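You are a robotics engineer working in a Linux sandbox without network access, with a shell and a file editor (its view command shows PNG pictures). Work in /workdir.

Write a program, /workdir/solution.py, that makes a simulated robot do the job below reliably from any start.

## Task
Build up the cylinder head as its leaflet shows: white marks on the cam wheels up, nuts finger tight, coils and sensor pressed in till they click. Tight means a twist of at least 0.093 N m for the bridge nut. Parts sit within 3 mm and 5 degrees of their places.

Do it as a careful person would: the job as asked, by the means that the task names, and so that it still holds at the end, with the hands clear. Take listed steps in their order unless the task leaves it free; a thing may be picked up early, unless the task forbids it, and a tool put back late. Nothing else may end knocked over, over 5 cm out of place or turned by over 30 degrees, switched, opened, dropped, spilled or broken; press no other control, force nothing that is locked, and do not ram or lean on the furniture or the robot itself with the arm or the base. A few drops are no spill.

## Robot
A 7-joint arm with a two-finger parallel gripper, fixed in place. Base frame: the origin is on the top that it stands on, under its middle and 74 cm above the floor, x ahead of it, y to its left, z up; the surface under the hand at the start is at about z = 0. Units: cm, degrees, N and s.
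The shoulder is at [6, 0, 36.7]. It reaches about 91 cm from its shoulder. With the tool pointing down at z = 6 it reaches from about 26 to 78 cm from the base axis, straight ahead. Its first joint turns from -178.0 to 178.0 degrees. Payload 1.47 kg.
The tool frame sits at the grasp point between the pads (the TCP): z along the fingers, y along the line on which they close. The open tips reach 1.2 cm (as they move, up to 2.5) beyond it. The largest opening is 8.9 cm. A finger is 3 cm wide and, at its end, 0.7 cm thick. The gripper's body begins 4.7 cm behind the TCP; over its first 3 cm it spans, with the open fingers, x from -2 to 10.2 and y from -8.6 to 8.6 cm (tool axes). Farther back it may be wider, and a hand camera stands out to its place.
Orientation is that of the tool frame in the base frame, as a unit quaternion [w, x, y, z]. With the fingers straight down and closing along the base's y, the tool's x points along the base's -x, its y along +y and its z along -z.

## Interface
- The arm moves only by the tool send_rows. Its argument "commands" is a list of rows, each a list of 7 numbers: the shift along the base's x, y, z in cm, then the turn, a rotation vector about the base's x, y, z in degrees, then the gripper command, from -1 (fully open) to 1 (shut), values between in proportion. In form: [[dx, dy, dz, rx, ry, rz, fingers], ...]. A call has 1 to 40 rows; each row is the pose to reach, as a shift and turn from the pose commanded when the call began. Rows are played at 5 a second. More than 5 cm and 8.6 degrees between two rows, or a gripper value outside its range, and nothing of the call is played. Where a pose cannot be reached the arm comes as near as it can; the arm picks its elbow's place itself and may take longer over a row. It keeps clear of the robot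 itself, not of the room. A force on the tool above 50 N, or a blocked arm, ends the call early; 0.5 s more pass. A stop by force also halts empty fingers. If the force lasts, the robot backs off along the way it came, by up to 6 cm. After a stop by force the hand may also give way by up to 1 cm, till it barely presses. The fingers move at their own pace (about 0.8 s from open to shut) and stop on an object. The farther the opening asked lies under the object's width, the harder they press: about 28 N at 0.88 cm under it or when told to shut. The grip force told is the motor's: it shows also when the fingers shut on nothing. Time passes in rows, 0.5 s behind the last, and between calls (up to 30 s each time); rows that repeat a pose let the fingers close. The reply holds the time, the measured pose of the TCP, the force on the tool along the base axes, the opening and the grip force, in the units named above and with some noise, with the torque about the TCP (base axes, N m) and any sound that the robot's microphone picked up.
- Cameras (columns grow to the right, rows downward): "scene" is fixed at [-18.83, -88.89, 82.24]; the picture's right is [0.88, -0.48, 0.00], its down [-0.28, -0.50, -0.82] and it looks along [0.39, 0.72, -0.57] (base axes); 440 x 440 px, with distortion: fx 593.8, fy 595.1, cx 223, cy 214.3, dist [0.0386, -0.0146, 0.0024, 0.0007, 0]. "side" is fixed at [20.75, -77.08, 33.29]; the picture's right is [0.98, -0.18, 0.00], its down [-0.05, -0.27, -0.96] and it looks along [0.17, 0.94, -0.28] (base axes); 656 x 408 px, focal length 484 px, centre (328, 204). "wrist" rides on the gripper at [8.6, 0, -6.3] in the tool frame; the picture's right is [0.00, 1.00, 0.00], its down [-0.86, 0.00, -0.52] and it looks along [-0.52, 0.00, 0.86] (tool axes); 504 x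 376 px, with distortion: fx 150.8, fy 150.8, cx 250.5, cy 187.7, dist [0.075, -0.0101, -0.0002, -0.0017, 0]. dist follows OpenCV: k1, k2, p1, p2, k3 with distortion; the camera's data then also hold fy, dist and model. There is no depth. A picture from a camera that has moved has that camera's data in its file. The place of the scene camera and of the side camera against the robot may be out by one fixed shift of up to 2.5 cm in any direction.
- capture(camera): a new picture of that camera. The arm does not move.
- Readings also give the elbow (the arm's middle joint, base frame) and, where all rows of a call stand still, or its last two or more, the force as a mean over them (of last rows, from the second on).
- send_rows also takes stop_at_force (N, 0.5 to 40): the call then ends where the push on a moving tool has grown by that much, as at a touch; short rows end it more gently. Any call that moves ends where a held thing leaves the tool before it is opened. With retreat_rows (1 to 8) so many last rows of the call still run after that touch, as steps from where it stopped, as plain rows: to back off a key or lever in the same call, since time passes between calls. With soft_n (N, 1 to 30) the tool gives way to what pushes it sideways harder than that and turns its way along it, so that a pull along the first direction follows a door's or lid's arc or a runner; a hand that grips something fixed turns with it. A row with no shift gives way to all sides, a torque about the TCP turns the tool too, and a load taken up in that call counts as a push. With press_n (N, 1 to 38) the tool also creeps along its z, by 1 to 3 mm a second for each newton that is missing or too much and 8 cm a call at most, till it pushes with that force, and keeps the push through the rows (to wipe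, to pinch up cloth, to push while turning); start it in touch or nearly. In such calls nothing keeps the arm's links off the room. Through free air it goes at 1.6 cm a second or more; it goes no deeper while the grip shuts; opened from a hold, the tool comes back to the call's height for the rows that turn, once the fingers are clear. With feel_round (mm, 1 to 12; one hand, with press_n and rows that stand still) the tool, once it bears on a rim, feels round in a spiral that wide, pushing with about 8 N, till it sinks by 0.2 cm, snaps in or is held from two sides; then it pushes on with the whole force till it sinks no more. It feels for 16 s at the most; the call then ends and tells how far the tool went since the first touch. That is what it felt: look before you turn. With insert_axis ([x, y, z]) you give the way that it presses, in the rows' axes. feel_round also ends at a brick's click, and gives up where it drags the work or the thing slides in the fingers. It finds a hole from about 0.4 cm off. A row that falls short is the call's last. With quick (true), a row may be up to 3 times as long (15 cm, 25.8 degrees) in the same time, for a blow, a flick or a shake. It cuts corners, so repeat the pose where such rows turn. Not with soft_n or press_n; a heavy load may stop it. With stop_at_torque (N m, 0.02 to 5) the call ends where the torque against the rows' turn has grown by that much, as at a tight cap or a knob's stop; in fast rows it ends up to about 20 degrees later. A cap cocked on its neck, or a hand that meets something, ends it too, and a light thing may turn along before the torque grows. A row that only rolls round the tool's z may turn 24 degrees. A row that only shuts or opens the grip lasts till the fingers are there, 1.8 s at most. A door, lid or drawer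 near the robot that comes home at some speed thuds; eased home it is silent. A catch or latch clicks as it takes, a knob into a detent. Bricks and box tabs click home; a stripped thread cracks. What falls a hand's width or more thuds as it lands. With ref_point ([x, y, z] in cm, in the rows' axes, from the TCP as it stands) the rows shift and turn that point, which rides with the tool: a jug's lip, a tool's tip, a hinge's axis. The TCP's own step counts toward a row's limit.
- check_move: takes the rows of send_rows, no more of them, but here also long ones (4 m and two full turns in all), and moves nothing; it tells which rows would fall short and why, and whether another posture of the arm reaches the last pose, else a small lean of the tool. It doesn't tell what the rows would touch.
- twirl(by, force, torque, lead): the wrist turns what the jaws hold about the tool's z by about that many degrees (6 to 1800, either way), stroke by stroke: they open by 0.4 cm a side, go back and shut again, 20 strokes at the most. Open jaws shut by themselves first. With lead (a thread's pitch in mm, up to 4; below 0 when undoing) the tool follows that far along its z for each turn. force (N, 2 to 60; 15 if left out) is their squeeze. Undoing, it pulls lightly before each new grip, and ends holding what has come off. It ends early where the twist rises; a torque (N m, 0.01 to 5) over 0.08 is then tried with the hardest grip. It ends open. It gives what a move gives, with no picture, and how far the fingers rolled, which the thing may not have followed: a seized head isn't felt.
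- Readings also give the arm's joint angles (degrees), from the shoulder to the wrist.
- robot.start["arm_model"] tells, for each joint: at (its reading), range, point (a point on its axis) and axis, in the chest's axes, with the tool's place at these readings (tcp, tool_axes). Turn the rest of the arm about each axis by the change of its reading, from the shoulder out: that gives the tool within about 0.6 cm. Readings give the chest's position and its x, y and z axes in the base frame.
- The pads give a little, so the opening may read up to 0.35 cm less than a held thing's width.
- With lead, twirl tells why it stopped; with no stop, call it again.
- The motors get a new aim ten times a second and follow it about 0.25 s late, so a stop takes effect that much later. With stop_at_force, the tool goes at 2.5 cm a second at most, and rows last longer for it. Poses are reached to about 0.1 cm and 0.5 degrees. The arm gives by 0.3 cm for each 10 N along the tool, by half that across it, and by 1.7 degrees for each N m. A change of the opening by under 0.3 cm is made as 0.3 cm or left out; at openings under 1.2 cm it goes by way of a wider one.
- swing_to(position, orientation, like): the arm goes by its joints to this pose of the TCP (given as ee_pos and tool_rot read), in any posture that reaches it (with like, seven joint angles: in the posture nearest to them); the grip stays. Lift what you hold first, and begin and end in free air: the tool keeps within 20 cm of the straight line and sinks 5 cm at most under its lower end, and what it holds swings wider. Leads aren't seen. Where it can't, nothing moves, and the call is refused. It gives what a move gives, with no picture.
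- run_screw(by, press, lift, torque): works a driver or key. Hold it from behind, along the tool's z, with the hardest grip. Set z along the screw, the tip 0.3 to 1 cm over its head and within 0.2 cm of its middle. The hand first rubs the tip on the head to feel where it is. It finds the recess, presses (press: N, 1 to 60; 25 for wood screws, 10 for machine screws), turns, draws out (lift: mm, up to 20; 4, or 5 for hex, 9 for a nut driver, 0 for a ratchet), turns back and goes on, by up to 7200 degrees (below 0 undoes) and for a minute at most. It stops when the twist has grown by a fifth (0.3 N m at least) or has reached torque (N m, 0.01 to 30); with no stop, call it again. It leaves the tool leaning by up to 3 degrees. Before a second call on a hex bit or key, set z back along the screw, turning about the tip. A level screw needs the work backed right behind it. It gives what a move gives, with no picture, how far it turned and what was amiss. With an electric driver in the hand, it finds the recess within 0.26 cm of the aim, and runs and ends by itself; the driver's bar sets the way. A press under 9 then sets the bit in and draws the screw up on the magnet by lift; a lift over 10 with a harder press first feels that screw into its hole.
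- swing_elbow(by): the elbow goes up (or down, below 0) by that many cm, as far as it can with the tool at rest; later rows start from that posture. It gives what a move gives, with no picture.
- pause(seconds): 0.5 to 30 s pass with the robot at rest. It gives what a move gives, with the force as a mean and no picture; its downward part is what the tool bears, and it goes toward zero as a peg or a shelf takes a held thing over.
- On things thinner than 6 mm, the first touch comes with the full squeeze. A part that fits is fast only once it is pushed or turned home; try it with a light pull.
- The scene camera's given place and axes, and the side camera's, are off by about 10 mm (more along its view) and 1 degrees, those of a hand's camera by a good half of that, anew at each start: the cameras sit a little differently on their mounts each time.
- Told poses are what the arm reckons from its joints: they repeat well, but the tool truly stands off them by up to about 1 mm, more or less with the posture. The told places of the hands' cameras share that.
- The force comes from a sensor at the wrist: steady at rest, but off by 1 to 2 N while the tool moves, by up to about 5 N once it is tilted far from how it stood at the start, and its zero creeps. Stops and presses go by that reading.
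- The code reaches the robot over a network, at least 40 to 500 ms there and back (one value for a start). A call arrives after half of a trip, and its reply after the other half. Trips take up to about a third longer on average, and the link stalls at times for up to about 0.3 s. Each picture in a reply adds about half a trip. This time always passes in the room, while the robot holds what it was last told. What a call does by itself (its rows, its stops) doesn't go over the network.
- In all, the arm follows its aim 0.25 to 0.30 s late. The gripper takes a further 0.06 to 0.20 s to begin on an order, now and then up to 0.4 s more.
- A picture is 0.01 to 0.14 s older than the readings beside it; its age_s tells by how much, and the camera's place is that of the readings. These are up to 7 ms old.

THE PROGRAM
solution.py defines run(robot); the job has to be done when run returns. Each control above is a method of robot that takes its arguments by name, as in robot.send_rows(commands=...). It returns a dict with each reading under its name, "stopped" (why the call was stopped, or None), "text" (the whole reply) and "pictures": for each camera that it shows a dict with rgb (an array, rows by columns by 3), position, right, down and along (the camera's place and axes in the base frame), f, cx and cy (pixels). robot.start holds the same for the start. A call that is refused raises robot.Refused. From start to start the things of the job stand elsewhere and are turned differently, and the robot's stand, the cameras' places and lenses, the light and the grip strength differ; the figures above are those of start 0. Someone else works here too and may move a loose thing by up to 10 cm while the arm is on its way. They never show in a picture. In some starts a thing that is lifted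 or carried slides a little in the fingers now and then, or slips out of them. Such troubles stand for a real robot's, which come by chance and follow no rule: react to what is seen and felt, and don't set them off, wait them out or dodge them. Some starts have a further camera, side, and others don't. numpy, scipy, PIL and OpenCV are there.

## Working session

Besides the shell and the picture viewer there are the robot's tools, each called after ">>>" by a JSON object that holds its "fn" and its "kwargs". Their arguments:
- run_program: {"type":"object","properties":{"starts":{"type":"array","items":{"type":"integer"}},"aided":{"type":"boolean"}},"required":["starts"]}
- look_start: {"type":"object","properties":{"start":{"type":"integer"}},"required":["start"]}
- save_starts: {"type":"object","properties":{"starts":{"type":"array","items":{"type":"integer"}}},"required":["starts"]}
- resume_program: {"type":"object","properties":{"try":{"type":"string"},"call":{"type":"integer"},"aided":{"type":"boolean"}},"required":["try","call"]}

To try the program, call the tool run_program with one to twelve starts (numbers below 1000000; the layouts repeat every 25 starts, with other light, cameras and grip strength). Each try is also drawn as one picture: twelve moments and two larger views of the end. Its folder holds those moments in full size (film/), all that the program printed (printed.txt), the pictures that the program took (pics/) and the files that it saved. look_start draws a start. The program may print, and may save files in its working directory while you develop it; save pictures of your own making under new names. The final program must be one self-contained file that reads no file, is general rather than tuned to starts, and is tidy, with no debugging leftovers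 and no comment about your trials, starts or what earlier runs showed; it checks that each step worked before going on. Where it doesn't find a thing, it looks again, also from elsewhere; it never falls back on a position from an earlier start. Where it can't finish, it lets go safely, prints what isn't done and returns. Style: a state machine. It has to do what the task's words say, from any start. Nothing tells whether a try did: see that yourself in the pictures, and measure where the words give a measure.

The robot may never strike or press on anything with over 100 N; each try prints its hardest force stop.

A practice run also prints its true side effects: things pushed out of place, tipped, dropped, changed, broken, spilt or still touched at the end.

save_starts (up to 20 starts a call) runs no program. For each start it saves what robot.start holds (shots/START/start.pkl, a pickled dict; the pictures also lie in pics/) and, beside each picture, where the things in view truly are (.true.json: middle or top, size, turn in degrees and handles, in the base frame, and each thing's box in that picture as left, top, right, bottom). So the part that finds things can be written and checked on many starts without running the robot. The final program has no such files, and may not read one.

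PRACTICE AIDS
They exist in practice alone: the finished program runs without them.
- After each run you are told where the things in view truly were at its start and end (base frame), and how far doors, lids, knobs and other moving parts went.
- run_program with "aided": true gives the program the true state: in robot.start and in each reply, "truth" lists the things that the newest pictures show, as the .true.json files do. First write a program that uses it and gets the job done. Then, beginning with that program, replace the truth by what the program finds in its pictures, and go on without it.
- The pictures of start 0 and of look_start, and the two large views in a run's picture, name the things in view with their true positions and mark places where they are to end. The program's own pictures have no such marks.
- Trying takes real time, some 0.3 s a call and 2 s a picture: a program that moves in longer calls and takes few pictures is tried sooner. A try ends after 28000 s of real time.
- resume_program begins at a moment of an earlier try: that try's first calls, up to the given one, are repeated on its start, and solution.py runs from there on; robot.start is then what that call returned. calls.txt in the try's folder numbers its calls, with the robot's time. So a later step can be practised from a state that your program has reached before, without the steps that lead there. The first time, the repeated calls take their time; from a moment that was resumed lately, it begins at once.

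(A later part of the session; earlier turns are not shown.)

```bash
cd /workdir && sed -n 1,330p src/80_job.py
```

```text
# ---------------------------------------------------------------------------------------------------------
# The job
# ---------------------------------------------------------------------------------------------------------

MARK_AIM, MARK_LIMIT, WHEEL_OPENING = 1.5, 4.5, 7.1
SETBACKS_PER_SEAT = 20
MISFITS_TO_REGRIP, MISFITS_TO_DISTRUST = 3, 5  # after so many, a part is gripped anew, or its pose in the fingers is doubted
SEARCH_ROUNDS = ((18, 5), (32, 8), (200, 14))
OBLIQUE = unit(ring(1.0, 1.0, 4))


class State(Enum):
    SURVEY = auto()      # find the head and everything else, and measure the camera's mounting
    CHOOSE = auto()      # decide on the next step
    SEARCH = auto()      # look for things that are not where they were
    EXAMINE = auto()     # see which way up a part lies that was found again
    DRAG = auto()        # draw a part out to where it can be gripped
    PICK = auto()        # grip a part and lift it
    CARRY = auto()       # take it over its seat or over a free spot
    SET_DOWN = auto()    # put it on the bench to grip it anew
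    INSERT = auto()      # lower it into its seat
    START_NUT = auto()   # turn a nut till its thread has taken
    TIGHTEN = auto()     # run it down and tighten it
    PRESS = auto()       # press a part home with the finger tips
    CHECK = auto()       # see that the part sits as it should
    READ_MARKS = auto()  # see that the white marks are up; work on the head can roll the camshafts
    TURN_CAM = auto()    # turn a camshaft by its wheel
    RECOVER = auto()     # get clear after a setback
    FINISH = auto()      # clear the hand and report
    DONE = auto()


@dataclass
class Quest:
    """A search for a kind of thing round a spot. It widens with each round and keeps its views.

    A part that was lost `over_seat` may have dropped into it.
    """
    kind: Kind
    spot: np.ndarray
    rounds: int = 0
    over_seat: bool = False
    views: list = field(default_factory=list)


class Job:
    def __init__(self, robot):
        self.arm, self.scene = Arm(robot), None
        self.seat = self.plan = self.way = self.grip = self.quest = self.fault = None
        self.angles = {}
        self.setbacks = self.misfits = self.presses = self.turns = 0
        self.unchecked = self.regripping = False

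    def run(self, state=State.SURVEY):
        while state is not State.DONE:
            log_state(self, state)
            try:
                state = getattr(self, state.name.lower())()
            except Setback as setback:
                print(f"{state.name.lower()}: {setback}")
                self.setbacks += 1
                state = State.RECOVER if self.setbacks <= SETBACKS_PER_SEAT else State.FINISH

    def fail(self, fault):
        self.fault = fault
        return State.FINISH

    # ----- getting about -----

    def arrive(self, lane, tool, load=NO_LOAD):
        """Swings to the top of a lane; tells whether the arm can go down it to the tool pose."""
        obstacles = self.scene.swing_obstacles(7.5 if len(load) else 11.0)
        return self.arm.swing(lane.joints, obstacles, load) and self.arm.reaches([*lane.stops[::-1], tool])

    def arrive_at_one(self, visits):
        """Swings over the first of the visits that the arm can make, and returns that one, or None."""
        return next((visit for visit in itertools.islice(visits, 4) if self.arrive(visit.lane, visit.tool)), None)

    # ----- looking round -----

    def look_from(self, stops, obstacles):
        return [self.arm.look() for joints in tour(self.arm.joints, stops) if self.arm.swing(joints, obstacles)]

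    def look_over(self, area, known, most):
        """New views of an area of the bench, chosen to add most to the known ones."""
        blockers, points = STAND + self.scene.solids(*self.scene.loose), area.spots(3.5) + 1.5 * Z
        points = points[(clearance(points[:, None], 0.0, blockers) > 0) & (length(points - SHOULDER * X) < 88)]
        azimuth, radius = product(np.arange(-135.0, 136, 15), [30.0, 42, 54, 64])
        places = apply(turn(Z, azimuth) @ shift(radius, 0, 22), 0 * X) + SHOULDER * X
        places = places[length(places[:, None, :2] - points[:, :2]).min(1, initial=np.inf) < 16]
        obstacles = self.scene.swing_obstacles(15.0)
        choices = viewpoints(places, np.arange(0, 360, 60), obstacles)
        return self.look_from(covering_postures(choices, points, blockers, known, most), obstacles)

    def look_at_head(self):
        obstacles, stops = self.scene.swing_obstacles(14.5), []
        for yaw, side, height in zip(np.arange(0.0, 360, 45), [6, 6, -6, -6] * 2, [18.5, 24] * 4):
            places = apply(shift(*self.scene.head.pose[:3, 3]) @ turn(Z, yaw), lattice([-5, -9, -1], [side, 0, -side], height))
            stops += list(viewpoints(places, [yaw], obstacles)[:1])
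        return self.look_from(stops, obstacles)

    def close_views(self, thing, focus, directions, nearest):
        """Takes, one by one, close views of a point of a thing from those of the directions that can be had."""
        arm = self.arm
        arm.set_fingers(FULL_GAP)
        for direction in directions:
            visit = self.arrive_at_one(close_viewpoints(self.scene, thing, focus, direction, nearest))
            if visit:
                arm.descend(*visit.lane.stops[-2::-1], visit.tool)
                view = arm.look()
                arm.retreat()
                yield view

    def survey(self):
        arm, unknown = self.arm, [layer(28.0)]
        arm.go(moved(arm.pose, max(35 - arm.pose[2, 3], 0) * Z))
        azimuths = np.arange(-105.0, 106, 30) + 10 * (self.setbacks % 3)
        tools = moved(turn(Z, azimuths) @ shift(43, 0, 34) @ turn(Z, -90.0 + 60 * self.setbacks) @ POINTING_DOWN, SHOULDER * X)
        joints, costs = best_postures(tools, unknown)
        views = self.look_from(sorted(joints[np.isfinite(costs)], key=lambda q: q[0] + q[2]), unknown)
        arm.camera.balance(views)
        evidence = Evidence(views, list(STAND))
        area = bench_area(evidence)
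        leaflets = find(LEAFLET, evidence, area)
        evidence.cover([solid for leaflet in leaflets for solid in leaflet.solids])
        heads = find(HEAD, evidence, area)
        if not heads or not leaflets:
            raise Setback("the head or its leaflet was not found")
        scene = self.scene = Scene(heads[0], leaflets[0], area)
        views += self.look_at_head()
        blockers = STAND + scene.leaflet.solids
        scene.head = (find(HEAD, Evidence(views, list(blockers)), Area([scene.head.middle], 12)) or heads)[0]
        share = calibrate(scene.head, views, blockers)
        log("head", share, scene.head.pose[:2, 3], heading(scene.head.pose[:3, 0]), arm.camera.correction[:3, 3], turn_between(np.eye(4), arm.camera.correction))
        if share < 0.45:
            self.scene = None
            raise Setback("the head could not be measured")
        fit_resting(scene.leaflet, views, STAND + scene.head.solids)
        scene.area = bench_area(Evidence(views, STAND + scene.solids()))
        views += self.look_over(scene.area, views, 10)
        scene.find_missing(views, scene.area)
        log_scene(self, views)
        return State.CHOOSE

    def search(self):
        scene, quest, spots = self.scene, self.quest, self.scene.area.spots(2.0)
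        radius, count = SEARCH_ROUNDS[min(quest.rounds, len(SEARCH_ROUNDS) - 1)]
        near = spots[length((spots - quest.spot)[:, :2]) < radius]
        area = Area(near, 1.0) if len(near) > 30 else scene.area
        if quest.rounds >= len(SEARCH_ROUNDS):
            self.setbacks += 4
            scene.mistaken = []
        self.arm.set_fingers(FULL_GAP)
        views = self.look_over(area, quest.views, count)
        quest.rounds, quest.views = quest.rounds + 1, quest.views + views
        for thing in scene.gone(views):
            log("  gone", thing.kind.name, thing.middle)
            scene.lose(thing)
        scene.unsure += [thing for thing in scene.find_missing(quest.views, area, quest.kind) if thing.kind in SECTIONS]
        log_scene(self, quest.views)
        return State.CHOOSE if self.setbacks <= SETBACKS_PER_SEAT else State.FINISH

    def examine(self):
        """Looks at the part from above, and then along and across the way that it seems to lie."""
        scene, far = self.scene, self.quest.views
        thing = scene.unsure.pop()
        kind, solids, nearest = thing.kind, scene.solids(thing), 8.0 + thing.kind.size
        views = list(self.close_views(thing, thing.middle, [Z], nearest))
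        anchor = Area([apply(thing.pose, kind.marks[0].points[0])], 2.0)
        seen = as_it_lies((find(kind, Evidence(views + far, STAND + solids), anchor) or [thing])[0], views or far, solids)
        log("  first", angle_between(seen.pose[:3, 2], Z), seen.score, seen.middle - thing.middle)
        views += self.close_views(thing, seen.middle, OBLIQUE @ level_frame(seen)[:3, :3].T, nearest)
        seen = as_it_lies(seen, views if len(views) > 1 else views + far, solids)
        log_examined(self, thing, seen, views)
        scene.loose.remove(thing)
        if seen.score > 0.4:
            scene.loose.append(replace(seen, examined=True))
        else:
            scene.mistaken.append(thing)
            scene.unsure += [thing for thing in scene.find_missing(far, Area([self.quest.spot], 20), kind) if thing.kind in SECTIONS]
            raise Setback(f"what looked like a {kind.name} is none")
        return State.CHOOSE

    def look_for(self, thing, reason):
        """Has a loose thing looked for anew."""
        self.scene.lose(thing)
        self.quest = Quest(thing.kind, thing.middle)
        raise Setback(f"the {thing.kind.name} {reason}")

    def confirm(self, thing, views):
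        """Measures a part that is about to be touched. A small one has to match well, or it may have been upset."""
        solids = STAND + self.scene.solids(thing)
        log_before = thing.middle
        edges = fit_resting(thing, views, solids, settled=True) or 0.0
        colours = Evidence(views, solids).agreement(thing.kind.marks, thing.pose[None])[0]
        log("  confirm", edges, colours, thing.middle, thing.middle - log_before, log_truth(self, thing))
        if edges < 0.22 or not thing.examined and (colours < 0.4 or edges < (0.5 if thing.kind in (TAPPET, NUT) else 0.3)):
            self.look_for(thing, "is not where it was")

    def locate_head(self, views):
        """The head's pose as the views show it round the seat, or as it was if they do not tell."""
        scene, head = self.scene, self.scene.assembly()
        held = placed(self.seat.kind.solids, views[-1].tool @ inverse(self.grip.tool)) if self.grip else []
        blockers = STAND + scene.solids(scene.head, *scene.fitted.values()) + held
        edges = fit_edges(head, views, [0.25, 0.25, 0.2, 0, 0, 0.3], shift(*(head.pose @ self.seat.pose)[:3, 3]), blockers)
        log("  head", edges, (head.pose @ self.seat.pose - scene.head.pose @ self.seat.pose)[:3, 3], log_truth(self, scene.head))
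        return head.pose if (edges or 0.0) > 0.3 else scene.head.pose

    # ----- deciding -----

    def choose(self):
        scene, quest = self.scene, self.quest
        self.seat = next((seat for seat in SEATS if seat not in scene.fitted), None)
        if self.seat is None:
            return State.FINISH
        if scene.unsure:
            return State.EXAMINE
        if quest and (not quest.rounds or scene.missing(quest.kind) and quest.rounds < len(SEARCH_ROUNDS)):
            return State.SEARCH
        if quest and quest.over_seat and scene.missing(quest.kind):
            self.quest = None
            self.count_as_fitted()
            return State.CHECK
        if not scene.parts(self.seat.kind):
            if not quest or quest.kind is not self.seat.kind:
                self.quest = Quest(self.seat.kind, scene.head.middle, len(SEARCH_ROUNDS) - 1)
            return State.SEARCH
        self.quest, self.plan = None, plan_for(scene, self.seat, self.regripping)
        if self.plan is None:
            self.setbacks += 4
            self.look_for(scene.parts(self.seat.kind)[0], "cannot be taken to its seat")
        log_plan(self)
        return State.PICK if isinstance(self.plan, Transfer) else State.DRAG

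    # ----- taking parts -----

    def approach(self, thing, lane, tool):
        """Goes down the lane to just short of a part, and returns the tool pose that suits where it is seen to be."""
        held_as, views = inverse(thing.pose) @ tool, [self.arm.look()]
        self.confirm(thing, views)
        for other in self.scene.gone(views) if not self.setbacks else ():
            if length(other.middle - thing.middle) < 16 + other.kind.size:
                self.quest = Quest(other.kind, other.middle)
                raise Setback(f"the {other.kind.name} seems to have been moved")
        tool, planned = thing.pose @ held_as, tool
        if length(tool[:3, 3] - planned[:3, 3]) > 1.0 or length(turn_between(tool, planned)) > 10:
            raise Setback(f"the {thing.kind.name} lies differently")
        self.arm.descend(*lane.stops[-2::-1], moved(tool, 3.0 * unit(lane.stops[0][:3, 3] - planned[:3, 3])))
        views.append(self.arm.look())
        self.confirm(thing, views)
        return thing.pose @ held_as

    def drag(self):
        arm, touch = self.arm, self.plan
        arm.set_fingers(0.0)
        if not self.arrive(touch.lane, touch.tool):
            raise Setback(f"the {touch.thing.kind.name} is out of reach")
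        tool = self.approach(touch.thing, touch.lane, touch.tool)
        arm.descend(tool)
        if not arm.feel(moved(tool, -1.0 * Z), force=3, step=0.1):
            self.look_for(touch.thing, "was not felt")
        log("  touch", arm.pose[:3, 3] - tool[:3, 3], arm.force)
        arm.line(moved(arm.pose, touch.offset), step=0.3, press_n=6, insert_axis=[0, 0, -1])
        log("  dragged", arm.pose[:3, 3] - tool[:3, 3], arm.force, arm.stopped)
        arm.trail = touch.way_out.stops[::-1]
        self.look_for(touch.thing, "was drawn out, to be gripped")

    def pick(self):
        arm, plan, thing = self.arm, self.plan, self.plan.thing
        while True:
            way = plan.start.way(plan.grip)
            if way is None:
                plan.grip.cost += 1.0
                raise Setback(f"the {thing.kind.name} is out of reach")
            arm.set_fingers(way.opening)
            if self.arrive(way.empty, way.tool):
                break
            plan.start.reject(plan.grip)
        tool = self.approach(thing, way.empty, way.tool)
        tool = moved(tool, max(0.1 - hand_room(tool, way.opening, [BENCH]), 0) * Z)
        arm.align(moved(tool, 2.0 * unit(way.empty.stops[0][:3, 3] - way.tool[:3, 3])))
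        if arm.feel(tool, force=4, step=0.25):
            if length(arm.pose[:3, 3] - tool[:3, 3]) > 0.35:
                plan.grip.cost += 0.5
                self.look_for(thing, "has something in the fingers' way")
            arm.go(moved(arm.pose, 0.12 * Z))
        arm.set_fingers(0.0)
        log("  shut", arm.gap, plan.grip.width, arm.pose[:3, 3] - tool[:3, 3], arm.force)
        if abs(arm.gap + 0.05 - plan.grip.width) > 0.4:
            arm.set_fingers(way.opening)
            plan.grip.cost += 0.5
            self.look_for(thing, "was not gripped as planned")
        self.scene.loose.remove(thing)
        view, held = arm.look(), Thing(thing.kind, thing.pose @ inverse(plan.start.pose) @ way.part)
        self.grip = replace(plan.grip, tool=inverse(pose_as_gripped(held, view, STAND + self.scene.solids())) @ view.tool)
        log_hand(self, view, "ref")
        self.misfits, arm.clicked, carried_by = 0, False, arm.pose[:3, 3] - way.tool[:3, 3]
        arm.trail = [moved(stop, carried_by * [1, 1, 0]) for stop in way.loaded.stops[::-1]]
        arm.retreat()
        return State.CARRY

    def holds(self):
        return self.arm.gap > 0.7

    def look_at_grip(self):
        """Brings the held part's pose in the fingers up to date, and returns the view that shows it."""
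        view, kind = self.arm.look(), self.plan.thing.kind
        if not self.holds():
            raise Setback(f"the {kind.name} slipped out")
        log_hand(self, view, "now")
        held = pose_in_fingers(Thing(kind, view.tool @ inverse(self.grip.tool)), view)
        self.grip = replace(self.grip, tool=inverse(held) @ view.tool)
        if abs(self.arm.gap - self.grip.width) > 0.8:
            self.misfits = max(self.misfits, MISFITS_TO_DISTRUST)
        return view

    def has_slid(self):
        """Whether the held part sits too differently from what was planned."""
        error = inverse(self.plan.grip.tool) @ self.grip.tool
        return length(error[:3, 3]) > 0.45 or length(turn_between(np.eye(4), error)) > 5

    def carry(self):
        arm, plan, thing = self.arm, self.plan, self.plan.thing
        self.look_at_grip()
        if self.has_slid():
            plan.grip = replace(self.grip, fits=can_fit(thing.kind, self.grip.tool))
        for _ in range(6):
            if not plan.end.way(plan.grip) or not plan.stage and (not plan.grip.fits or self.misfits >= MISFITS_TO_REGRIP):
```

```bash
cd /workdir && sed -n 330,600p src/80_job.py
```

```text
            if not plan.end.way(plan.grip) or not plan.stage and (not plan.grip.fits or self.misfits >= MISFITS_TO_REGRIP):
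                thing.pose = arm.pose @ inverse(self.grip.tool)
                detour = staged_transfer(self.scene, thing, None, [plan.grip], None)
                if detour is None:
                    break
                plan.end, plan.stage = detour.end, detour.stage
            self.way = plan.end.way(plan.grip)
            if self.arrive(self.way.loaded, self.way.tool, load_of(thing.kind, self.grip)):
                return State.SET_DOWN if plan.stage else State.INSERT
            plan.end.reject(plan.grip)
        raise Setback(f"no place was found for the {thing.kind.name}")

    # ----- putting parts down and in -----

    def let_go(self):
        """Opens the fingers, and keeps the empty hand's lane as the way back."""
        arm, self.grip = self.arm, None
        off = (arm.pose[:3, 3] - self.way.tool[:3, 3]) * [1, 1, 0]
        arm.trail = [moved(stop, off) for stop in self.way.empty.stops[::-1]]
        arm.set_fingers(self.way.opening)

    def count_as_fitted(self):
        self.scene.fitted[self.seat] = Thing(self.seat.kind, self.scene.head.pose @ self.seat.pose)
        self.unchecked, self.presses, self.turns = True, 0, 0

    def leave_in_seat(self):
        self.count_as_fitted()
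        self.let_go()
        self.arm.retreat()

    def lower_by_feel(self, *stops):
        """Lowers the hand through the stops and on down, till it or what it holds touches."""
        self.arm.trail.append(self.arm.pose)
        self.arm.feel(*stops, moved(stops[-1], -stops[-1][2, 3] * Z), force=3, step=0.15)

    def lower_to_stage(self):
        arm, way, stage = self.arm, self.way, self.plan.stage
        arm.descend(*[moved(stop, 1.0 * Z) for stop in way.loaded.stops[-2::-1]])
        self.look_at_grip()
        goal = way.part @ self.grip.tool
        goal = moved(goal, max((0.1 if stage.height else -0.3) - hand_room(goal, way.opening, [BENCH]), 0) * Z)
        arm.align(moved(goal, 1.2 * Z))
        if arm.feel(moved(goal, (0.0 if stage.height else -0.6) * Z), force=3, step=0.12) and arm.pose[2, 3] > goal[2, 3] + 0.9:
            raise Setback("the spot for setting the part down is taken")
        log("  down", arm.pose[:3, 3] - goal[:3, 3], arm.stopped)

    def set_down(self):
        arm, way, stage, kind = self.arm, self.way, self.plan.stage, self.plan.thing.kind
        thing, distrusted = Thing(kind, moved(way.part, -stage.height * Z), stage.rest), self.misfits >= MISFITS_TO_DISTRUST
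        try:
            self.lower_by_feel(*way.loaded.stops[::-1]) if distrusted else self.lower_to_stage()
        except Setback:
            self.scene.lost.append(thing)
            self.plan.end.ways[self.plan.grip], self.misfits = None, self.misfits + 2
            raise
        self.scene.loose.append(thing)
        if distrusted or stage is not stages_of(kind)[0]:
            self.scene.lose(thing)
            self.quest = Quest(kind, thing.middle)
        self.setbacks, self.regripping = self.setbacks + 1, True
        self.let_go()
        arm.retreat()
        return State.CHOOSE

    def insert(self):
        arm, way, seat = self.arm, self.way, self.seat
        views = [self.look_at_grip()]
        if not self.has_slid():
            arm.descend(*way.loaded.stops[-2::-1])
            views.append(self.look_at_grip())
        self.misfits += 1
        if self.has_slid() or self.misfits > MISFITS_TO_DISTRUST:
            raise Setback(f"the {seat.kind.name} slid in the fingers")
        goal = self.locate_head(views) @ inverse(self.scene.head.pose) @ way.part @ self.grip.tool
        arm.align(moved(goal, (seat.entry - seat.release + 0.5) * Z))

        def height():
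            return arm.pose[2, 3] - goal[2, 3]

        def lower():
            depth = height() + (0.0 if seat.kind is TAPPET else 0.6)
            return arm.feel(moved(arm.pose, -depth * Z), force=4 if seat.kind is NUT else 9, step=0.13)

        touched = lower()
        log("  lowered", touched, height(), arm.force, arm.gap)
        if height() > 0.4 and self.holds() and seat.kind is not NUT:
            arm.stand(6, press_n=5, insert_axis=[0, 0, -1], feel_round=5)
            log("  felt round", height(), arm.pose[:2, 3] - goal[:2, 3], arm.force, arm.stopped)
            touched = height() < 0.4 or lower()
            log("  lowered", touched, height(), arm.force, arm.gap)
        arm.trail.append(moved(arm.pose, 2.0 * Z))
        if height() > 0.45 or not self.holds() or not touched and seat.kind is not TAPPET:
            raise Setback(f"the {seat.kind.name} did not go in")
        if seat.kind is NUT:
            return State.START_NUT
        self.leave_in_seat()
        return State.PRESS if seat.clicks and not arm.clicked else State.CHECK

    def nut_axis(self):
        return apply(self.arm.pose @ inverse(self.grip.tool), 0 * X)

    def start_nut(self):
        """Turns the nut back a little and then on, under a light push, till a light pull no longer lifts it."""
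        arm, touching = self.arm, self.arm.pose
        low, high = turning_room(touching, arm.joints, self.nut_axis(), NUT_OPENING, self.scene.obstacles())
        for offset in np.r_[[0 * X], ring(0.2, 0, 4)]:
            start = moved(touching, offset)
            if offset.any():
                arm.align(moved(start, 0.5 * Z))
                arm.feel(moved(start, -0.5 * Z), force=3, step=0.12)
            for angle in (max(min(-25, high - 60), low), 60.0):
                arm.sweep(circled(arm.pose, self.nut_axis(), np.linspace(0, angle, 9)), press_n=3, insert_axis=[0, 0, -1])
            arm.go(moved(arm.pose, 0.1 * Z))
            log_before = arm.pose[2, 3]
            taken = arm.feel(moved(arm.pose, 0.5 * Z), force=3, step=0.08)
            log("  thread", taken, log_before - touching[2, 3], arm.pose[2, 3] - touching[2, 3], arm.force, arm.gap)
            if not self.holds():
                break
            if taken:
                arm.go(moved(arm.pose, -0.1 * Z))
                return State.TIGHTEN
        raise Setback("the nut's thread did not take")

    def tighten(self):
        strokes, self.fault = Strokes(self.arm, self.nut_axis(), self.scene.obstacles()), "a nut is not tight"
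        log("  room", strokes.low, strokes.high, self.arm.joints)
        try:
            if strokes.tighten():
                self.fault = None
            self.arm.set_fingers(NUT_OPENING)
            strokes.go(0.0)
        finally:
            self.leave_in_seat()
        return State.CHECK

    def press(self):
        arm, seat, thing = self.arm, self.seat, self.scene.fitted[self.seat]
        self.presses += 1
        top = thing.middle + (thing.kind.middle[2] + seat.release) * Z
        arm.set_fingers(0.0)
        touch = self.arrive_at_one(touches(self.scene, thing, top[None], [0 * X]))
        if not touch:
            raise Setback(f"the {thing.kind.name} is out of reach")
        arm.descend(*touch.lane.stops[-2::-1], moved(touch.tool, 1.5 * Z))
        if arm.feel(moved(touch.tool, -1.5 * Z), force=3, step=0.1):
            log("  top", arm.pose[2, 3] - touch.tool[2, 3], arm.force)
            arm.push(47 if seat.clicks else 10)
        arm.retreat()
        return State.CHECK

    # ----- checking -----

    def seen_in_seat(self, views):
        """The newly fitted part as the views show it, scored by its edges, and how far it stands above its seat."""
        thing, frame = self.scene.fitted[self.seat], self.locate_head(views) @ self.seat.pose
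        seen, roll = Thing(thing.kind, frame, Rest(frame, (0.2, 1, 1), STUDS[0, 2])), 10 * (thing.kind in CAMS)
        seen.score = fit_edges(seen, views, [0.08 + roll / 50, 0.08, 0.7, roll, 0, 0], frame, STAND + self.scene.solids(thing)) or 0.0
        log("  check", len(views), seen.score, (inverse(frame) @ seen.pose)[:3, 3], turn_between(np.eye(4), inverse(frame) @ seen.pose)[0], log_truth(self, thing))
        return seen, seen.pose[2, 3] - frame[2, 3]

    def check(self):
        scene, seat, thing = self.scene, self.seat, self.scene.fitted[self.seat]
        seen, height = self.seen_in_seat([self.arm.look()])
        if seen.score < 0.6 or abs(height) > 0.3 or self.fault:
            top = thing.middle + 0.8 * thing.kind.middle[2] * Z
            views = self.close_views(thing, top, OBLIQUE @ scene.head.pose[:3, :3].T, 8.0 + min(thing.kind.size, 6))
            views = list(itertools.islice(views, 2))
            seen, height = self.seen_in_seat(views) if views else (seen, height)
            log_views(self, "check", views)
        if seen.score < 0.3:
            del scene.fitted[seat]
            self.unchecked, self.fault, self.quest = False, None, Quest(thing.kind, thing.middle)
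            raise Setback(f"the {thing.kind.name} is not in its seat")
        if self.fault:
            return State.FINISH
        home = self.arm.clicked and height < 0.9 if seat.clicks else height < 0.3
        if not home and self.presses < 2 and thing.kind not in (NUT, *CAMS):
            return State.PRESS
        if not home and (seat.clicks or height > 0.55):
            return self.fail(f"a {thing.kind.name} is not home")
        return State.READ_MARKS

    def read_marks(self):
        scene, self.angles = self.scene, {}
        cams = [thing for thing in scene.fitted.values() if thing.kind in CAMS]
        if cams:
            focus = np.mean([apply(cam.pose, [-12.2, 0, 1.0]) for cam in cams], 0)
            directions = unit(lattice([-1, -0.5], [0, -0.5, 0.5], 1.2)) @ scene.head.pose[:3, :3].T
            for view in self.close_views(cams[0], focus, directions, 13.0):
                angles = {cam: mark_angle(cam, view, STAND + scene.solids(cam)) for cam in cams}
                self.angles = {cam: angle for cam, angle in angles.items() if angle is not None} | self.angles
                if len(self.angles) == len(cams):
                    break
        worst = max(map(abs, self.angles.values()), default=0.0)
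        if worst > MARK_AIM and self.turns < (20 if worst > MARK_LIMIT else 4):
            return State.TURN_CAM
        if worst > MARK_LIMIT:
            return self.fail("a white mark is not up")
        self.setbacks, self.regripping, self.unchecked = 0, False, False
        return State.CHOOSE

    def turn_cam(self):
        arm, cam = self.arm, max(self.angles, key=lambda cam: abs(self.angles[cam]))
        self.turns += 1
        arm.set_fingers(WHEEL_OPENING)
        visit = self.arrive_at_one(wheel_visits(self.scene, cam, WHEEL_OPENING))
        if not visit:
            raise Setback(f"the wheel of the {cam.kind.name} is out of reach")
        arm.descend(*visit.lane.stops[-2::-1], visit.tool)
        arm.align(visit.tool)
        try:
            arm.set_fingers(0.0)
            angle = mark_angle(cam, arm.look(), STAND + self.scene.solids(cam))
            log("  wheel", arm.gap, arm.force, angle_between(visit.tool[:3, 2], -Z))
            angle = np.clip(self.angles[cam] if angle is None else angle, -12, 12)
            arm.go(cam.pose @ turn(X, -angle) @ inverse(cam.pose) @ arm.pose)
            arm.rest()
        finally:
            arm.set_fingers(WHEEL_OPENING)
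        arm.retreat()
        return State.READ_MARKS

    # ----- getting clear -----

    def recover(self):
        arm, scene = self.arm, self.scene
        if self.grip:
            arm.rest(1.0)
            if not self.holds():
                kind, spot = self.plan.thing.kind, arm.pose[:3, 3]
                near = length(spot[:2] - (scene.head.pose @ self.seat.pose)[:2, 3]) < 3 + kind.size
                self.grip, self.quest = None, Quest(kind, spot, over_seat=near and kind is self.seat.kind and kind is not NUT)
        arm.retreat()
        if scene is None:
            return State.SURVEY
        if self.grip:
            return State.CARRY
        higher = moved(arm.pose, max(HOVER_HEIGHT + 3 - arm.pose[2, 3], 0) * Z)
        if hand_room(along([arm.pose, higher], 1.2), arm.gap, scene.obstacles()).min() > 0 and arm.reaches([higher]):
            arm.go(higher)
        return State.CHECK if self.unchecked else State.CHOOSE

    def finish(self):
        arm = self.arm
        with suppress(Setback):
            arm.retreat()
            if self.grip:
                self.misfits = np.inf
                self.carry()
                self.set_down()
        with suppress(Setback):
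            if self.grip:
                self.lower_by_feel(arm.pose)
                arm.set_fingers(self.grip.width + WIDE)
            arm.retreat()
            arm.go(moved(arm.pose, max(30 - arm.pose[2, 3], 0) * Z))
        left = [seat.kind.name for seat in SEATS if not self.scene or seat not in self.scene.fitted]
        undone = [self.fault] * bool(self.fault) + ["not fitted: " + ", ".join(left)] * bool(left)
        print("Not done: " + "; ".join(undone) if undone else "The cylinder head is built up.")
        return State.DONE


def run(robot):
    Job(robot).run()
```

```bash
cd /workdir && cat src/62_grips.py src/50_fit.py
```

```text
# ---------------------------------------------------------------------------------------------------------
# Ways to hold the parts
# ---------------------------------------------------------------------------------------------------------

PAD_HALF_WIDTH, PAD_LENGTH = 1.55, 3.4
SPINS = turn(Z, np.arange(0.0, 360.0, 15.0))
ENDS = turn(Z, [0.0, 180.0])


@dataclass(eq=False)
class Grip:
    """The tool's pose in a part's frame, the part's width there, and whether it can be fitted while held so."""
    tool: np.ndarray
    width: float
    cost: float = 0.0
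    fits: bool = True


@dataclass
class Section:
    """A piece of a part that the pads can take: `span` along the z axis of each of the `frames`.

    A slant of 0 points the tool down that axis, one of 90 across it, and the pads end `reach` beyond it. Along
    the axis they are placed by their lowest corner (`floors`) or by their middle (`middles`). The part's
    `weight` acts at the height `balance`.
    """
    width: float
    span: tuple
    slants: tuple
    reaches: tuple
    floors: tuple = ()
    middles: tuple = ()
    frames: tuple = (np.eye(4),)
    weight: float = 0.0
    balance: float = 0.0

    def hold(self, tool, heights):
        """How firmly the pads lie on the axis at these heights, from 0 at their border to 1."""
        x, _, z = apply(inverse(tool), lattice(0, 0, heights)).T
        tip = tip_reach(self.width)
        return ramp(np.minimum.reduce([PAD_HALF_WIDTH - np.abs(x), tip - z, z - tip + PAD_LENGTH]), 0.0, 0.7) + 1e-9

    def grips(self):
        heights, anywhere = spread(*self.span, 0.05), spread(-6, 6, 0.05)
        for slant, reach in itertools.product(self.slants, self.reaches):
            level = turn(Y, -float(slant)) @ POINTING_DOWN
            corners = apply(level, lattice(BOTH * PAD_HALF_WIDTH, 0, tip_reach(self.width)))
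            level = moved(level, [reach - corners[:, 0].max(), 0, -corners[:, 2].min()])
            middle = np.average(anywhere, weights=self.hold(level, anywhere))
            for height in [*self.floors, *np.subtract(self.middles, middle)]:
                tool = moved(level, height * Z)
                hold = self.hold(tool, heights)
                held = 0.05 * hold.sum()
                strain = self.weight * abs(np.average(heights, weights=hold) - self.balance) / held
                if held > 0.2 and strain < 14:
                    cost = 0.5 / held + 0.06 * strain + 0.05 * abs(reach - PAD_HALF_WIDTH)
                    yield from (Grip(frame @ tool @ end, self.width, cost) for frame in self.frames for end in ENDS)


def shaft_frames(spins, y=0.0, z=0.0):
    """Frames whose z axis runs along a part's x axis, and whose x axis points down at a spin of 0."""
    return shift(0, y, z) @ turn(X, np.asarray(spins, float)) @ turn(Y, 90.0)


SLANTS = np.arange(0, 181, 15)
LOBES = Section(3.7, (-4.65, 0.4), (75, 90, 105), (1.4,), (), (-2.1,), shaft_frames([0, -15, 15], 0.35), 6.7, -1.7)
WHEEL_RIM = Section(6.3, (-12.05, -11.05), SLANTS[4:9], (0.6, 1.2), (), (-12.2,), shaft_frames([0]))
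CAM_SECTIONS = [LOBES, replace(LOBES, slants=(60, 120), reaches=(1.45,)), replace(LOBES, slants=(45, 52, 128, 135), reaches=(1.9,)),
                replace(LOBES, frames=shaft_frames([165, 180, 195], 0.35)),
                replace(LOBES, width=3.0, frames=shaft_frames([70, 90, 110, 250, 270, 290])),
                Section(2.04, (0.4, 3.75), (90,), (1.0,), (), (2.07,), shaft_frames(np.arange(0, 360, 15)), 6.7, -1.7)]
BRIDGE_FACES = shaft_frames([0, 90, 180, 270], z=1.07)
SECTIONS = {
    TAPPET: [Section(2.8, (0, 2.6), SLANTS[:7], (1.15, 1.55, 2.1), (0.3, 1.25), frames=(shift(), flipped(2.6)))],
    INLET_CAM: CAM_SECTIONS,
    EXHAUST_CAM: CAM_SECTIONS,
    BRIDGE: [Section(2.0, (-7.3, 7.3), SLANTS[2:7], (0.75,), (), np.arange(-6.4, 6.5, 1.6), BRIDGE_FACES, 1.4),
             Section(2.0, (-3.0, 3.0), (75, 90), (0.35,), (), (0.0,), BRIDGE_FACES @ shift(-0.72), 1.4)],
    NUT: [Section(1.4, (0.25, 1.3), SLANTS[:7], (0.55, 1.0, 1.55, 2.1), (0.42,)),
          Section(1.4, (0.25, 1.3), (97,), (0.52,), (0.4,)),
          Section(1.6, (0.9, 1.35), SLANTS[:7], (0.6, 1.55, 2.1), (0.2,), frames=(flipped(1.35),))],
    COIL: [Section(3.0, (9.75, 12.45), SLANTS[:10], (0.9, 1.25, 1.55, 2.1), (8.8, 9.5, 10.3), weight=1.9, balance=7.5),
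           Section(2.0, (0, 9.75), SLANTS[2:11], (0.8,), (), np.arange(1.4, 8, 1.6), weight=1.9, balance=7.5)],
    SENSOR: [Section(2.6, (2.4, 4.3), SLANTS[:10], (0.5, 1.05, 1.55, 2.1), (1.5, 2.0, 2.5)),
             Section(1.6, (0, 1.5), SLANTS[4:9], (0.9,), (), (-0.6, -0.1)),
             Section(1.6, (4.3, 5.5), SLANTS[4:9], (0.9,), (), (6.1, 6.4)),
             Section(5.5, (-0.7, 0.7), (0,), (0.8, 1.55, 2.3), (-0.9, -0.4), frames=(shift(z=2.75) @ turn(X, 90.0),))],
}


def symmetries(kind):
    return SPINS if kind.is_round else ENDS if kind is BRIDGE else ENDS[:1]


def can_fit(kind, tool):
    """Whether a part held so can be fitted: nuts and bridges have to be held from above and near their middle."""
    slant, middle = angle_between(tool[:3, 2], -Z), apply(inverse(tool), kind.middle)
    return kind not in (NUT, BRIDGE) or slant < 35 and abs(middle[0]) < 2.5


@lru_cache(maxsize=None)
def grips_of(kind):
    """The grips in which nothing but the pads touches the part."""
    found = []
    for section in SECTIONS[kind]:
        grips, balls = list(section.grips()), np.concatenate(finger_balls(round(section.width + 0.4, 1)))
        room = ball_room(np.array([grip.tool for grip in grips]), balls, kind.solids)
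        found += [replace(grip, fits=can_fit(kind, grip.tool)) for grip, gap in zip(grips, room) if gap > 0.05]
    return found


# ---------------------------------------------------------------------------------------------------------
# Ways for the hand to a part's place and away from it
# ---------------------------------------------------------------------------------------------------------

WIDE, NARROW, NUT_OPENING = 1.8, 0.8, 2.3
HOVER_HEIGHT = 17.5
CARRY_HEIGHTS = np.array([10.0, 13.0, 15.7, HOVER_HEIGHT])
STEEPEST_LEAN = 78.0


@dataclass
class Lane:
    """Straight lines from a place up to where the arm can swing, and the arm's posture up there."""
    stops: list
    joints: np.ndarray


@dataclass
class Visit:
    """A pose of the empty hand, the arm's posture there, and the lane that leads to it."""
    tool: np.ndarray
    joints: np.ndarray
    lane: Lane


@dataclass
class Way:
    """Where the part and the tool are at a place, how far the fingers open there, and the lanes of the empty
    and the loaded hand."""
    part: np.ndarray
    tool: np.ndarray
    opening: float
    empty: Lane
    loaded: Lane
    cost: float


def load_of(kind, grip):
    """The balls of a held part in the tool frame."""
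    return np.c_[apply(inverse(grip.tool), kind.balls[:, :3]), kind.balls[:, 3]]


def lean_cost(tools):
    lean = angle_between(tools[..., :3, 2], -Z) / 45
    return 0.5 * lean + 0.4 * lean ** 2


class Place:
    """A pose at which a part is picked up or put down. It has to rise by `lift` before it can move sideways.

    Where it is `screwed` on, the hand needs room to turn, and would rather hold it on the tool's own axis.
    """

    def __init__(self, kind, pose, obstacles, lift=0.7, screwed=False):
        self.kind, self.pose, self.obstacles, self.lift, self.screwed = kind, pose, obstacles, lift, screwed
        self.own, self.ways, self.supply = placed(kind.solids, pose), {}, {}

    def choices(self, grip):
        """Those of the part's like poses at which the tool points downward and its tips are above the bench."""
        parts = self.pose @ symmetries(self.kind)
        tools = parts @ grip.tool
        corners = apply(tools, lattice(BOTH * PAD_HALF_WIDTH, BOTH * (grip.width / 2 + 1.1), tip_reach(grip.width)))
        return parts[(angle_between(tools[:, :3, 2], -Z) < STEEPEST_LEAN) & (corners[..., 2].min(1) > TIP_MARGIN)]

    def holding_cost(self, grip):
        return self.screwed * (4 * length(grip.tool[:2, 3]) + angle_between(grip.tool[:3, 2], -Z) / 8)

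    def least_cost(self, grip):
        return lean_cost(self.choices(grip) @ grip.tool).min(initial=np.inf) + self.holding_cost(grip)

    def way(self, grip):
        """The best way to the place with that grip, or None."""
        if grip not in self.ways:
            self.supply[grip] = self.find_ways(grip)
            self.reject(grip)
        return self.ways[grip]

    def reject(self, grip):
        """Goes on to the next best way with that grip."""
        self.ways[grip] = next(self.supply[grip], None)

    def find_ways(self, grip):
        parts = self.choices(grip)
        if not len(parts):
            return
        tools, load = parts @ grip.tool, load_of(self.kind, grip)
        wide, narrow, shut = (hand_room(tools, grip.width + extra, self.obstacles) for extra in (WIDE, NARROW, 0.0))
        wide = np.minimum(wide, hand_room(tools, grip.width + WIDE, [BENCH]) + 0.3)
        free = np.flatnonzero((np.minimum(narrow, shut) > 0) & (hand_room(tools, grip.width + NARROW, [BENCH]) > 0))
        if not len(free):
            return
        joints, costs = best_postures(tools[free], self.obstacles + [BENCH], load)
        costs += lean_cost(tools[free]) + 0.5 * np.maximum(1 - np.minimum(narrow, shut)[free], 0) + 0.3 * (wide[free] < 0.3)
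        for k in np.argsort(costs)[:min(np.isfinite(costs).sum(), 5)]:
            tool, opening = tools[free[k]], grip.width + (WIDE if wide[free[k]] > 0.3 else NARROW)
            if self.screwed and np.ptp(turning_room(tool, joints[k], self.pose[:3, 3], NUT_OPENING, self.obstacles)) < 70:
                continue
            empty = self.lane(tool, joints[k], opening, NO_LOAD)
            loaded = empty and self.lane(tool, joints[k], grip.width, load)
            if loaded:
                yield Way(parts[free[k]], tool, opening, empty, loaded, costs[k] + self.holding_cost(grip))

    def visits(self, tools, gap, room, most, costs=0.0):
        """Visits to up to so many of the tool poses, the easiest first; `room` is what the hand has to spare at each."""
        costs = costs + lean_cost(tools) + 0.5 * np.maximum(1 - room, 0)
        free = np.argsort(np.where(room > 0, costs, np.inf))[:min(np.sum(room > 0), 150)]
        if len(free):
            joints, posture_costs = best_postures(tools[free], self.obstacles + [BENCH])
            for k in np.argsort(costs[free] + posture_costs)[:min(np.isfinite(posture_costs).sum(), most)]:
                lane = self.lane(tools[free[k]], joints[k], gap, NO_LOAD)
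                if lane:
                    yield Visit(tools[free[k]], joints[k], lane)

    def lane(self, tool, joints, gap, load):
        """A free lane from the tool's pose upward, or None.

        The empty hand would rather back along its fingers. A part is lifted no higher than it has to be.
        """
        back, start = -tool[:3, 2], moved(tool, self.lift * Z * bool(len(load)))
        outward = unit((tool[:3, 3] - SHOULDER) * [1, 1, 0])
        exits = [8 * back, 3 * Z, 9 * unit(back * [1, 1, 0]), 4 * back + 6 * outward]
        balls = np.concatenate([*finger_balls(round(gap, 1)), load])
        for way_out in ([exits[1], exits[0], *exits[2:]] if len(load) else exits):
            stops = [tool, start, moved(start, way_out)]
            lowest = np.min(apply(stops[-1], balls[:, :3])[:, 2] - balls[:, 3])
            tops = moved(stops[-1], np.outer(np.maximum(CARRY_HEIGHTS - lowest, 0.5), Z))
            roomy = tops[ball_room(tops, balls, self.obstacles + STAND) > 3.0] if len(load) else []
            stops.append([*roomy, tops[-1]][0])
            tools = along(stops, 1.2)
            if (hand_room(tools, gap, self.obstacles + [BENCH]).min() > -0.03
                    and (len(load) or hand_room(tools, gap, self.own).min() > -TIP_MARGIN)
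                    and ball_room(along(stops[1:], 1.2), load, self.obstacles + STAND).min() > -0.2):
                track = follow(joints, along(stops, 3.0))
                if track is not None and arm_room(track, self.obstacles + [BENCH], load).min() > 0:
                    return Lane([stop for stop, before in zip(stops[1:], stops) if not np.allclose(stop, before)], track[-1])
        return None


def best_grip(start, end, grips, limit=np.inf):
    """The grip that serves both places best, and its cost; None and infinity if none stays under the limit."""
    bounds = np.array([grip.cost + start.least_cost(grip) for grip in grips])
    bounds += [end.least_cost(grip) if np.isfinite(bound) else 0.0 for grip, bound in zip(grips, bounds)]
    best, best_cost = None, np.inf
    for k in np.argsort(bounds):
        if bounds[k] + 0.8 >= min(best_cost, limit):
            break
        grip = grips[k]
        if start.way(grip) and end.way(grip):
            cost = grip.cost + start.way(grip).cost + end.way(grip).cost
            if cost < min(best_cost, limit):
                best, best_cost = grip, cost
    return best, best_cost


# ---------------------------------------------------------------------------------------------------------
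# Measuring a thing's pose by its edges
# ---------------------------------------------------------------------------------------------------------

EDGE_STEP = 0.5
CLEAR_EDGE = 0.07


def nudge(values):
    """The pose that shifts by the first three values and turns by the last three."""
    return moved(turn(values[..., 3:]), values[..., :3])


def edges_in_sight(view, thing, blockers):
    """Points on those of the thing's edges that the view shows, and the edges' directions, in the thing's frame."""
    kind, eye = thing.kind, apply(inverse(thing.pose), view.eye)
    outlines = [*kind.outlines, *kind.flanks] if abs(thing.pose[2, 2]) < 0.8 else kind.outlines
    points, ways = (np.concatenate(both) for both in zip(*[solid.edges(eye, 0.55 * kind.grain) for solid in outlines]))
    shown = np.flatnonzero(view.sees(apply(thing.pose, points), blockers))
    shown = shown[~hidden(eye, points[shown], [solid.grown(-0.02) for solid in kind.solids])]
    return points[shown], ways[shown]


def edge_profiles(view, pose, points, ways, frame, span):
    """For each edge point: the picture's contrast across that edge, to `span` pixels either way, and the
    pixels by which the point moves across it for nudges of the thing (in `frame`) and of the camera."""
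    points, ways, axes = apply(pose, points), ways @ pose[:3, :3].T, view.pose[:3, :3]
    local = view.local(points)
    pixels = view.pixels(local)
    slope = np.stack([(view.pixels(local + 0.01 * axis) - pixels) / 0.01 for axis in np.eye(3)], -1)
    along = unit(np.einsum("nij,nj->ni", slope, ways @ axes))
    across = along[:, ::-1] * [1, -1]
    offsets = np.arange(-span - EDGE_STEP, span + 1.5 * EDGE_STEP, EDGE_STEP)
    spots = (pixels[:, None, None] + offsets[:, None, None] * across[:, None, None]
             + np.array([-1.0, 0, 1])[:, None] * along[:, None, None])
    colours = sample(view.rgb, spots).mean(2)
    contrast = length(colours[:, 2:] - colours[:, :-2]) / (colours[:, 1:-1].mean((1, 2))[:, None] + 40) / np.sqrt(3)
    pull = np.einsum("ni,nij->nj", across, slope)
    push = pull @ axes.T @ frame[:3, :3]
    levers = apply(inverse(frame), points)
    return contrast, np.c_[push, np.radians(np.cross(levers, push)), -pull, -np.radians(np.cross(local, pull))]


def best_nudge(contrast, motion, span):
    """The nudge, in units of its reach, that lays most edge points on contrast: a search that narrows down."""
    strength = contrast ** 2 / (contrast ** 2 + CLEAR_EDGE ** 2)
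    strength = (strength - strength.mean(1, keepdims=True)).astype(np.float32)
    random = np.random.default_rng(0)
    best = np.zeros((1, motion.shape[1]))
    for width, blur in ((0.55, 2.0), (0.25, 1.5), (0.12, 1.0), (0.05, 0.7), (0.02, 0.7)):
        tries = np.r_[best, np.clip(best[random.integers(len(best), size=400)]
                                    + width * random.normal(size=(400, motion.shape[1])), -1.2, 1.2)]
        columns = np.clip(np.rint((tries @ motion.T + span) / EDGE_STEP), 0, strength.shape[1] - 1).astype(int)
        scores = cv2.GaussianBlur(strength, (9, 1), blur)[np.arange(len(strength)), columns].mean(1)
        best = tries[np.argsort(0.01 * np.sum(tries ** 2, 1) - scores)[:8]]
    return best[0]


def nearest_edges(contrast, span):
    """For each profile, the offset in pixels of the clear edge nearest its middle, and how clear that is (0 to 1)."""
    before, middle, after = contrast[:, :-2], contrast[:, 1:-1], contrast[:, 2:]
    offsets = np.arange(1, contrast.shape[1] - 1) * EDGE_STEP - span
    offsets = offsets + EDGE_STEP * 0.5 * (after - before) / np.maximum(2 * middle - before - after, 1e-6)
    strength = np.where((middle >= before) & (middle > after), middle ** 2 / (middle ** 2 + CLEAR_EDGE ** 2), 0)
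    chosen = np.arange(len(contrast)), np.argmax(strength / (1 + (offsets / 1.2) ** 2), 1)
    return np.clip(offsets[chosen], -span, span), strength[chosen]


def fit_edges(thing, views, reach, frame=None, blockers=(), camera_reach=np.zeros(6)):
    """Moves the thing, and the camera's correction, until the thing's edges lie on those in the views.

    `reach` tells how far the thing may be off along and about the axes of `frame` (by default the base axes at
    its middle). Returns the share of its edges that are then found, or None if too little of it is in sight.
    """
    frame = shift(*thing.middle) if frame is None else frame
    reach, camera = np.r_[reach, camera_reach].astype(float), views[0].camera
    free, done = reach > 0, np.zeros(12)
    for turn_number, span in enumerate((10, 2.5, 2.5, 2.5, 2.5)):
        if turn_number < 2:
            seen = [(view, edges_in_sight(view, thing, blockers)) for view in views]
            if sum(len(points) for _, (points, _) in seen) < 12:
                return None
        profiles = [edge_profiles(view, thing.pose, *edges, frame, span) for view, edges in seen if len(edges[0])]
        contrast, motion = (np.concatenate(both) for both in zip(*profiles))
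        motion, step = (motion * reach)[:, free], np.zeros(12)
        offsets, strength = nearest_edges(contrast, span)
        if span == 10 and free.any():
            thinned = slice(None, None, len(contrast) // 600 + 1)
            step[free] = best_nudge(contrast[thinned], motion[thinned], span)
        elif free.any():
            for _ in range(4):
                weights = strength / (1 + ((offsets - motion @ step[free]) / 0.5) ** 2) / 0.6 ** 2
                step[free] = np.linalg.solve(motion.T * weights @ motion + np.eye(free.sum()),
                                             motion.T * weights @ offsets - done[free])
        done += step
        thing.pose = frame @ nudge((step * reach)[:6]) @ inverse(frame) @ thing.pose
        camera.correction = camera.correction @ nudge((step * reach)[6:])
    return float(np.mean(strength * (np.abs(offsets - motion @ step[free]) < 0.9)))


def pad_frame(tool):
    """A frame between the pads: y along the line on which they close, z as nearly straight down as they let a part slide."""
    return tool @ shift(z=1.5) @ turn(Y, np.degrees(np.arctan2(-tool[2, 0], -tool[2, 2])))


def pose_as_gripped(thing, view, blockers):
    """A part's pose once the fingers have shut on it, which may have pushed it aside."""
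    sway = 0.0 if thing.kind.size < 2.5 else 1.5
    fit_edges(thing, [view], [0.08, 0.25, 0, sway, 0, sway], pad_frame(view.tool), blockers)
    return thing.pose


def pose_in_fingers(thing, view):
    """A held part's pose. It counts as having slid only where that explains the view clearly better."""
    kind, frame, slid = thing.kind, pad_frame(view.tool), Thing(thing.kind, thing.pose)
    steady = fit_edges(Thing(kind, thing.pose), [view], [0.05, 0.05, 0, 0, 0, 0], frame) or 0.0
    edges = fit_edges(slid, [view], [0.2, 0.08, 0.9, 1.0, min(1.5 * kind.size, 10), 0.5], frame) or 0.0
    if kind in CAMS:
        edges = fit_edges(slid, [view], [0.2, 0.3, 0.3, 8, 2, 1], slid.pose) or 0.0
    return slid.pose if edges > max(1.3 * steady + 0.05, 0.35) else thing.pose
```

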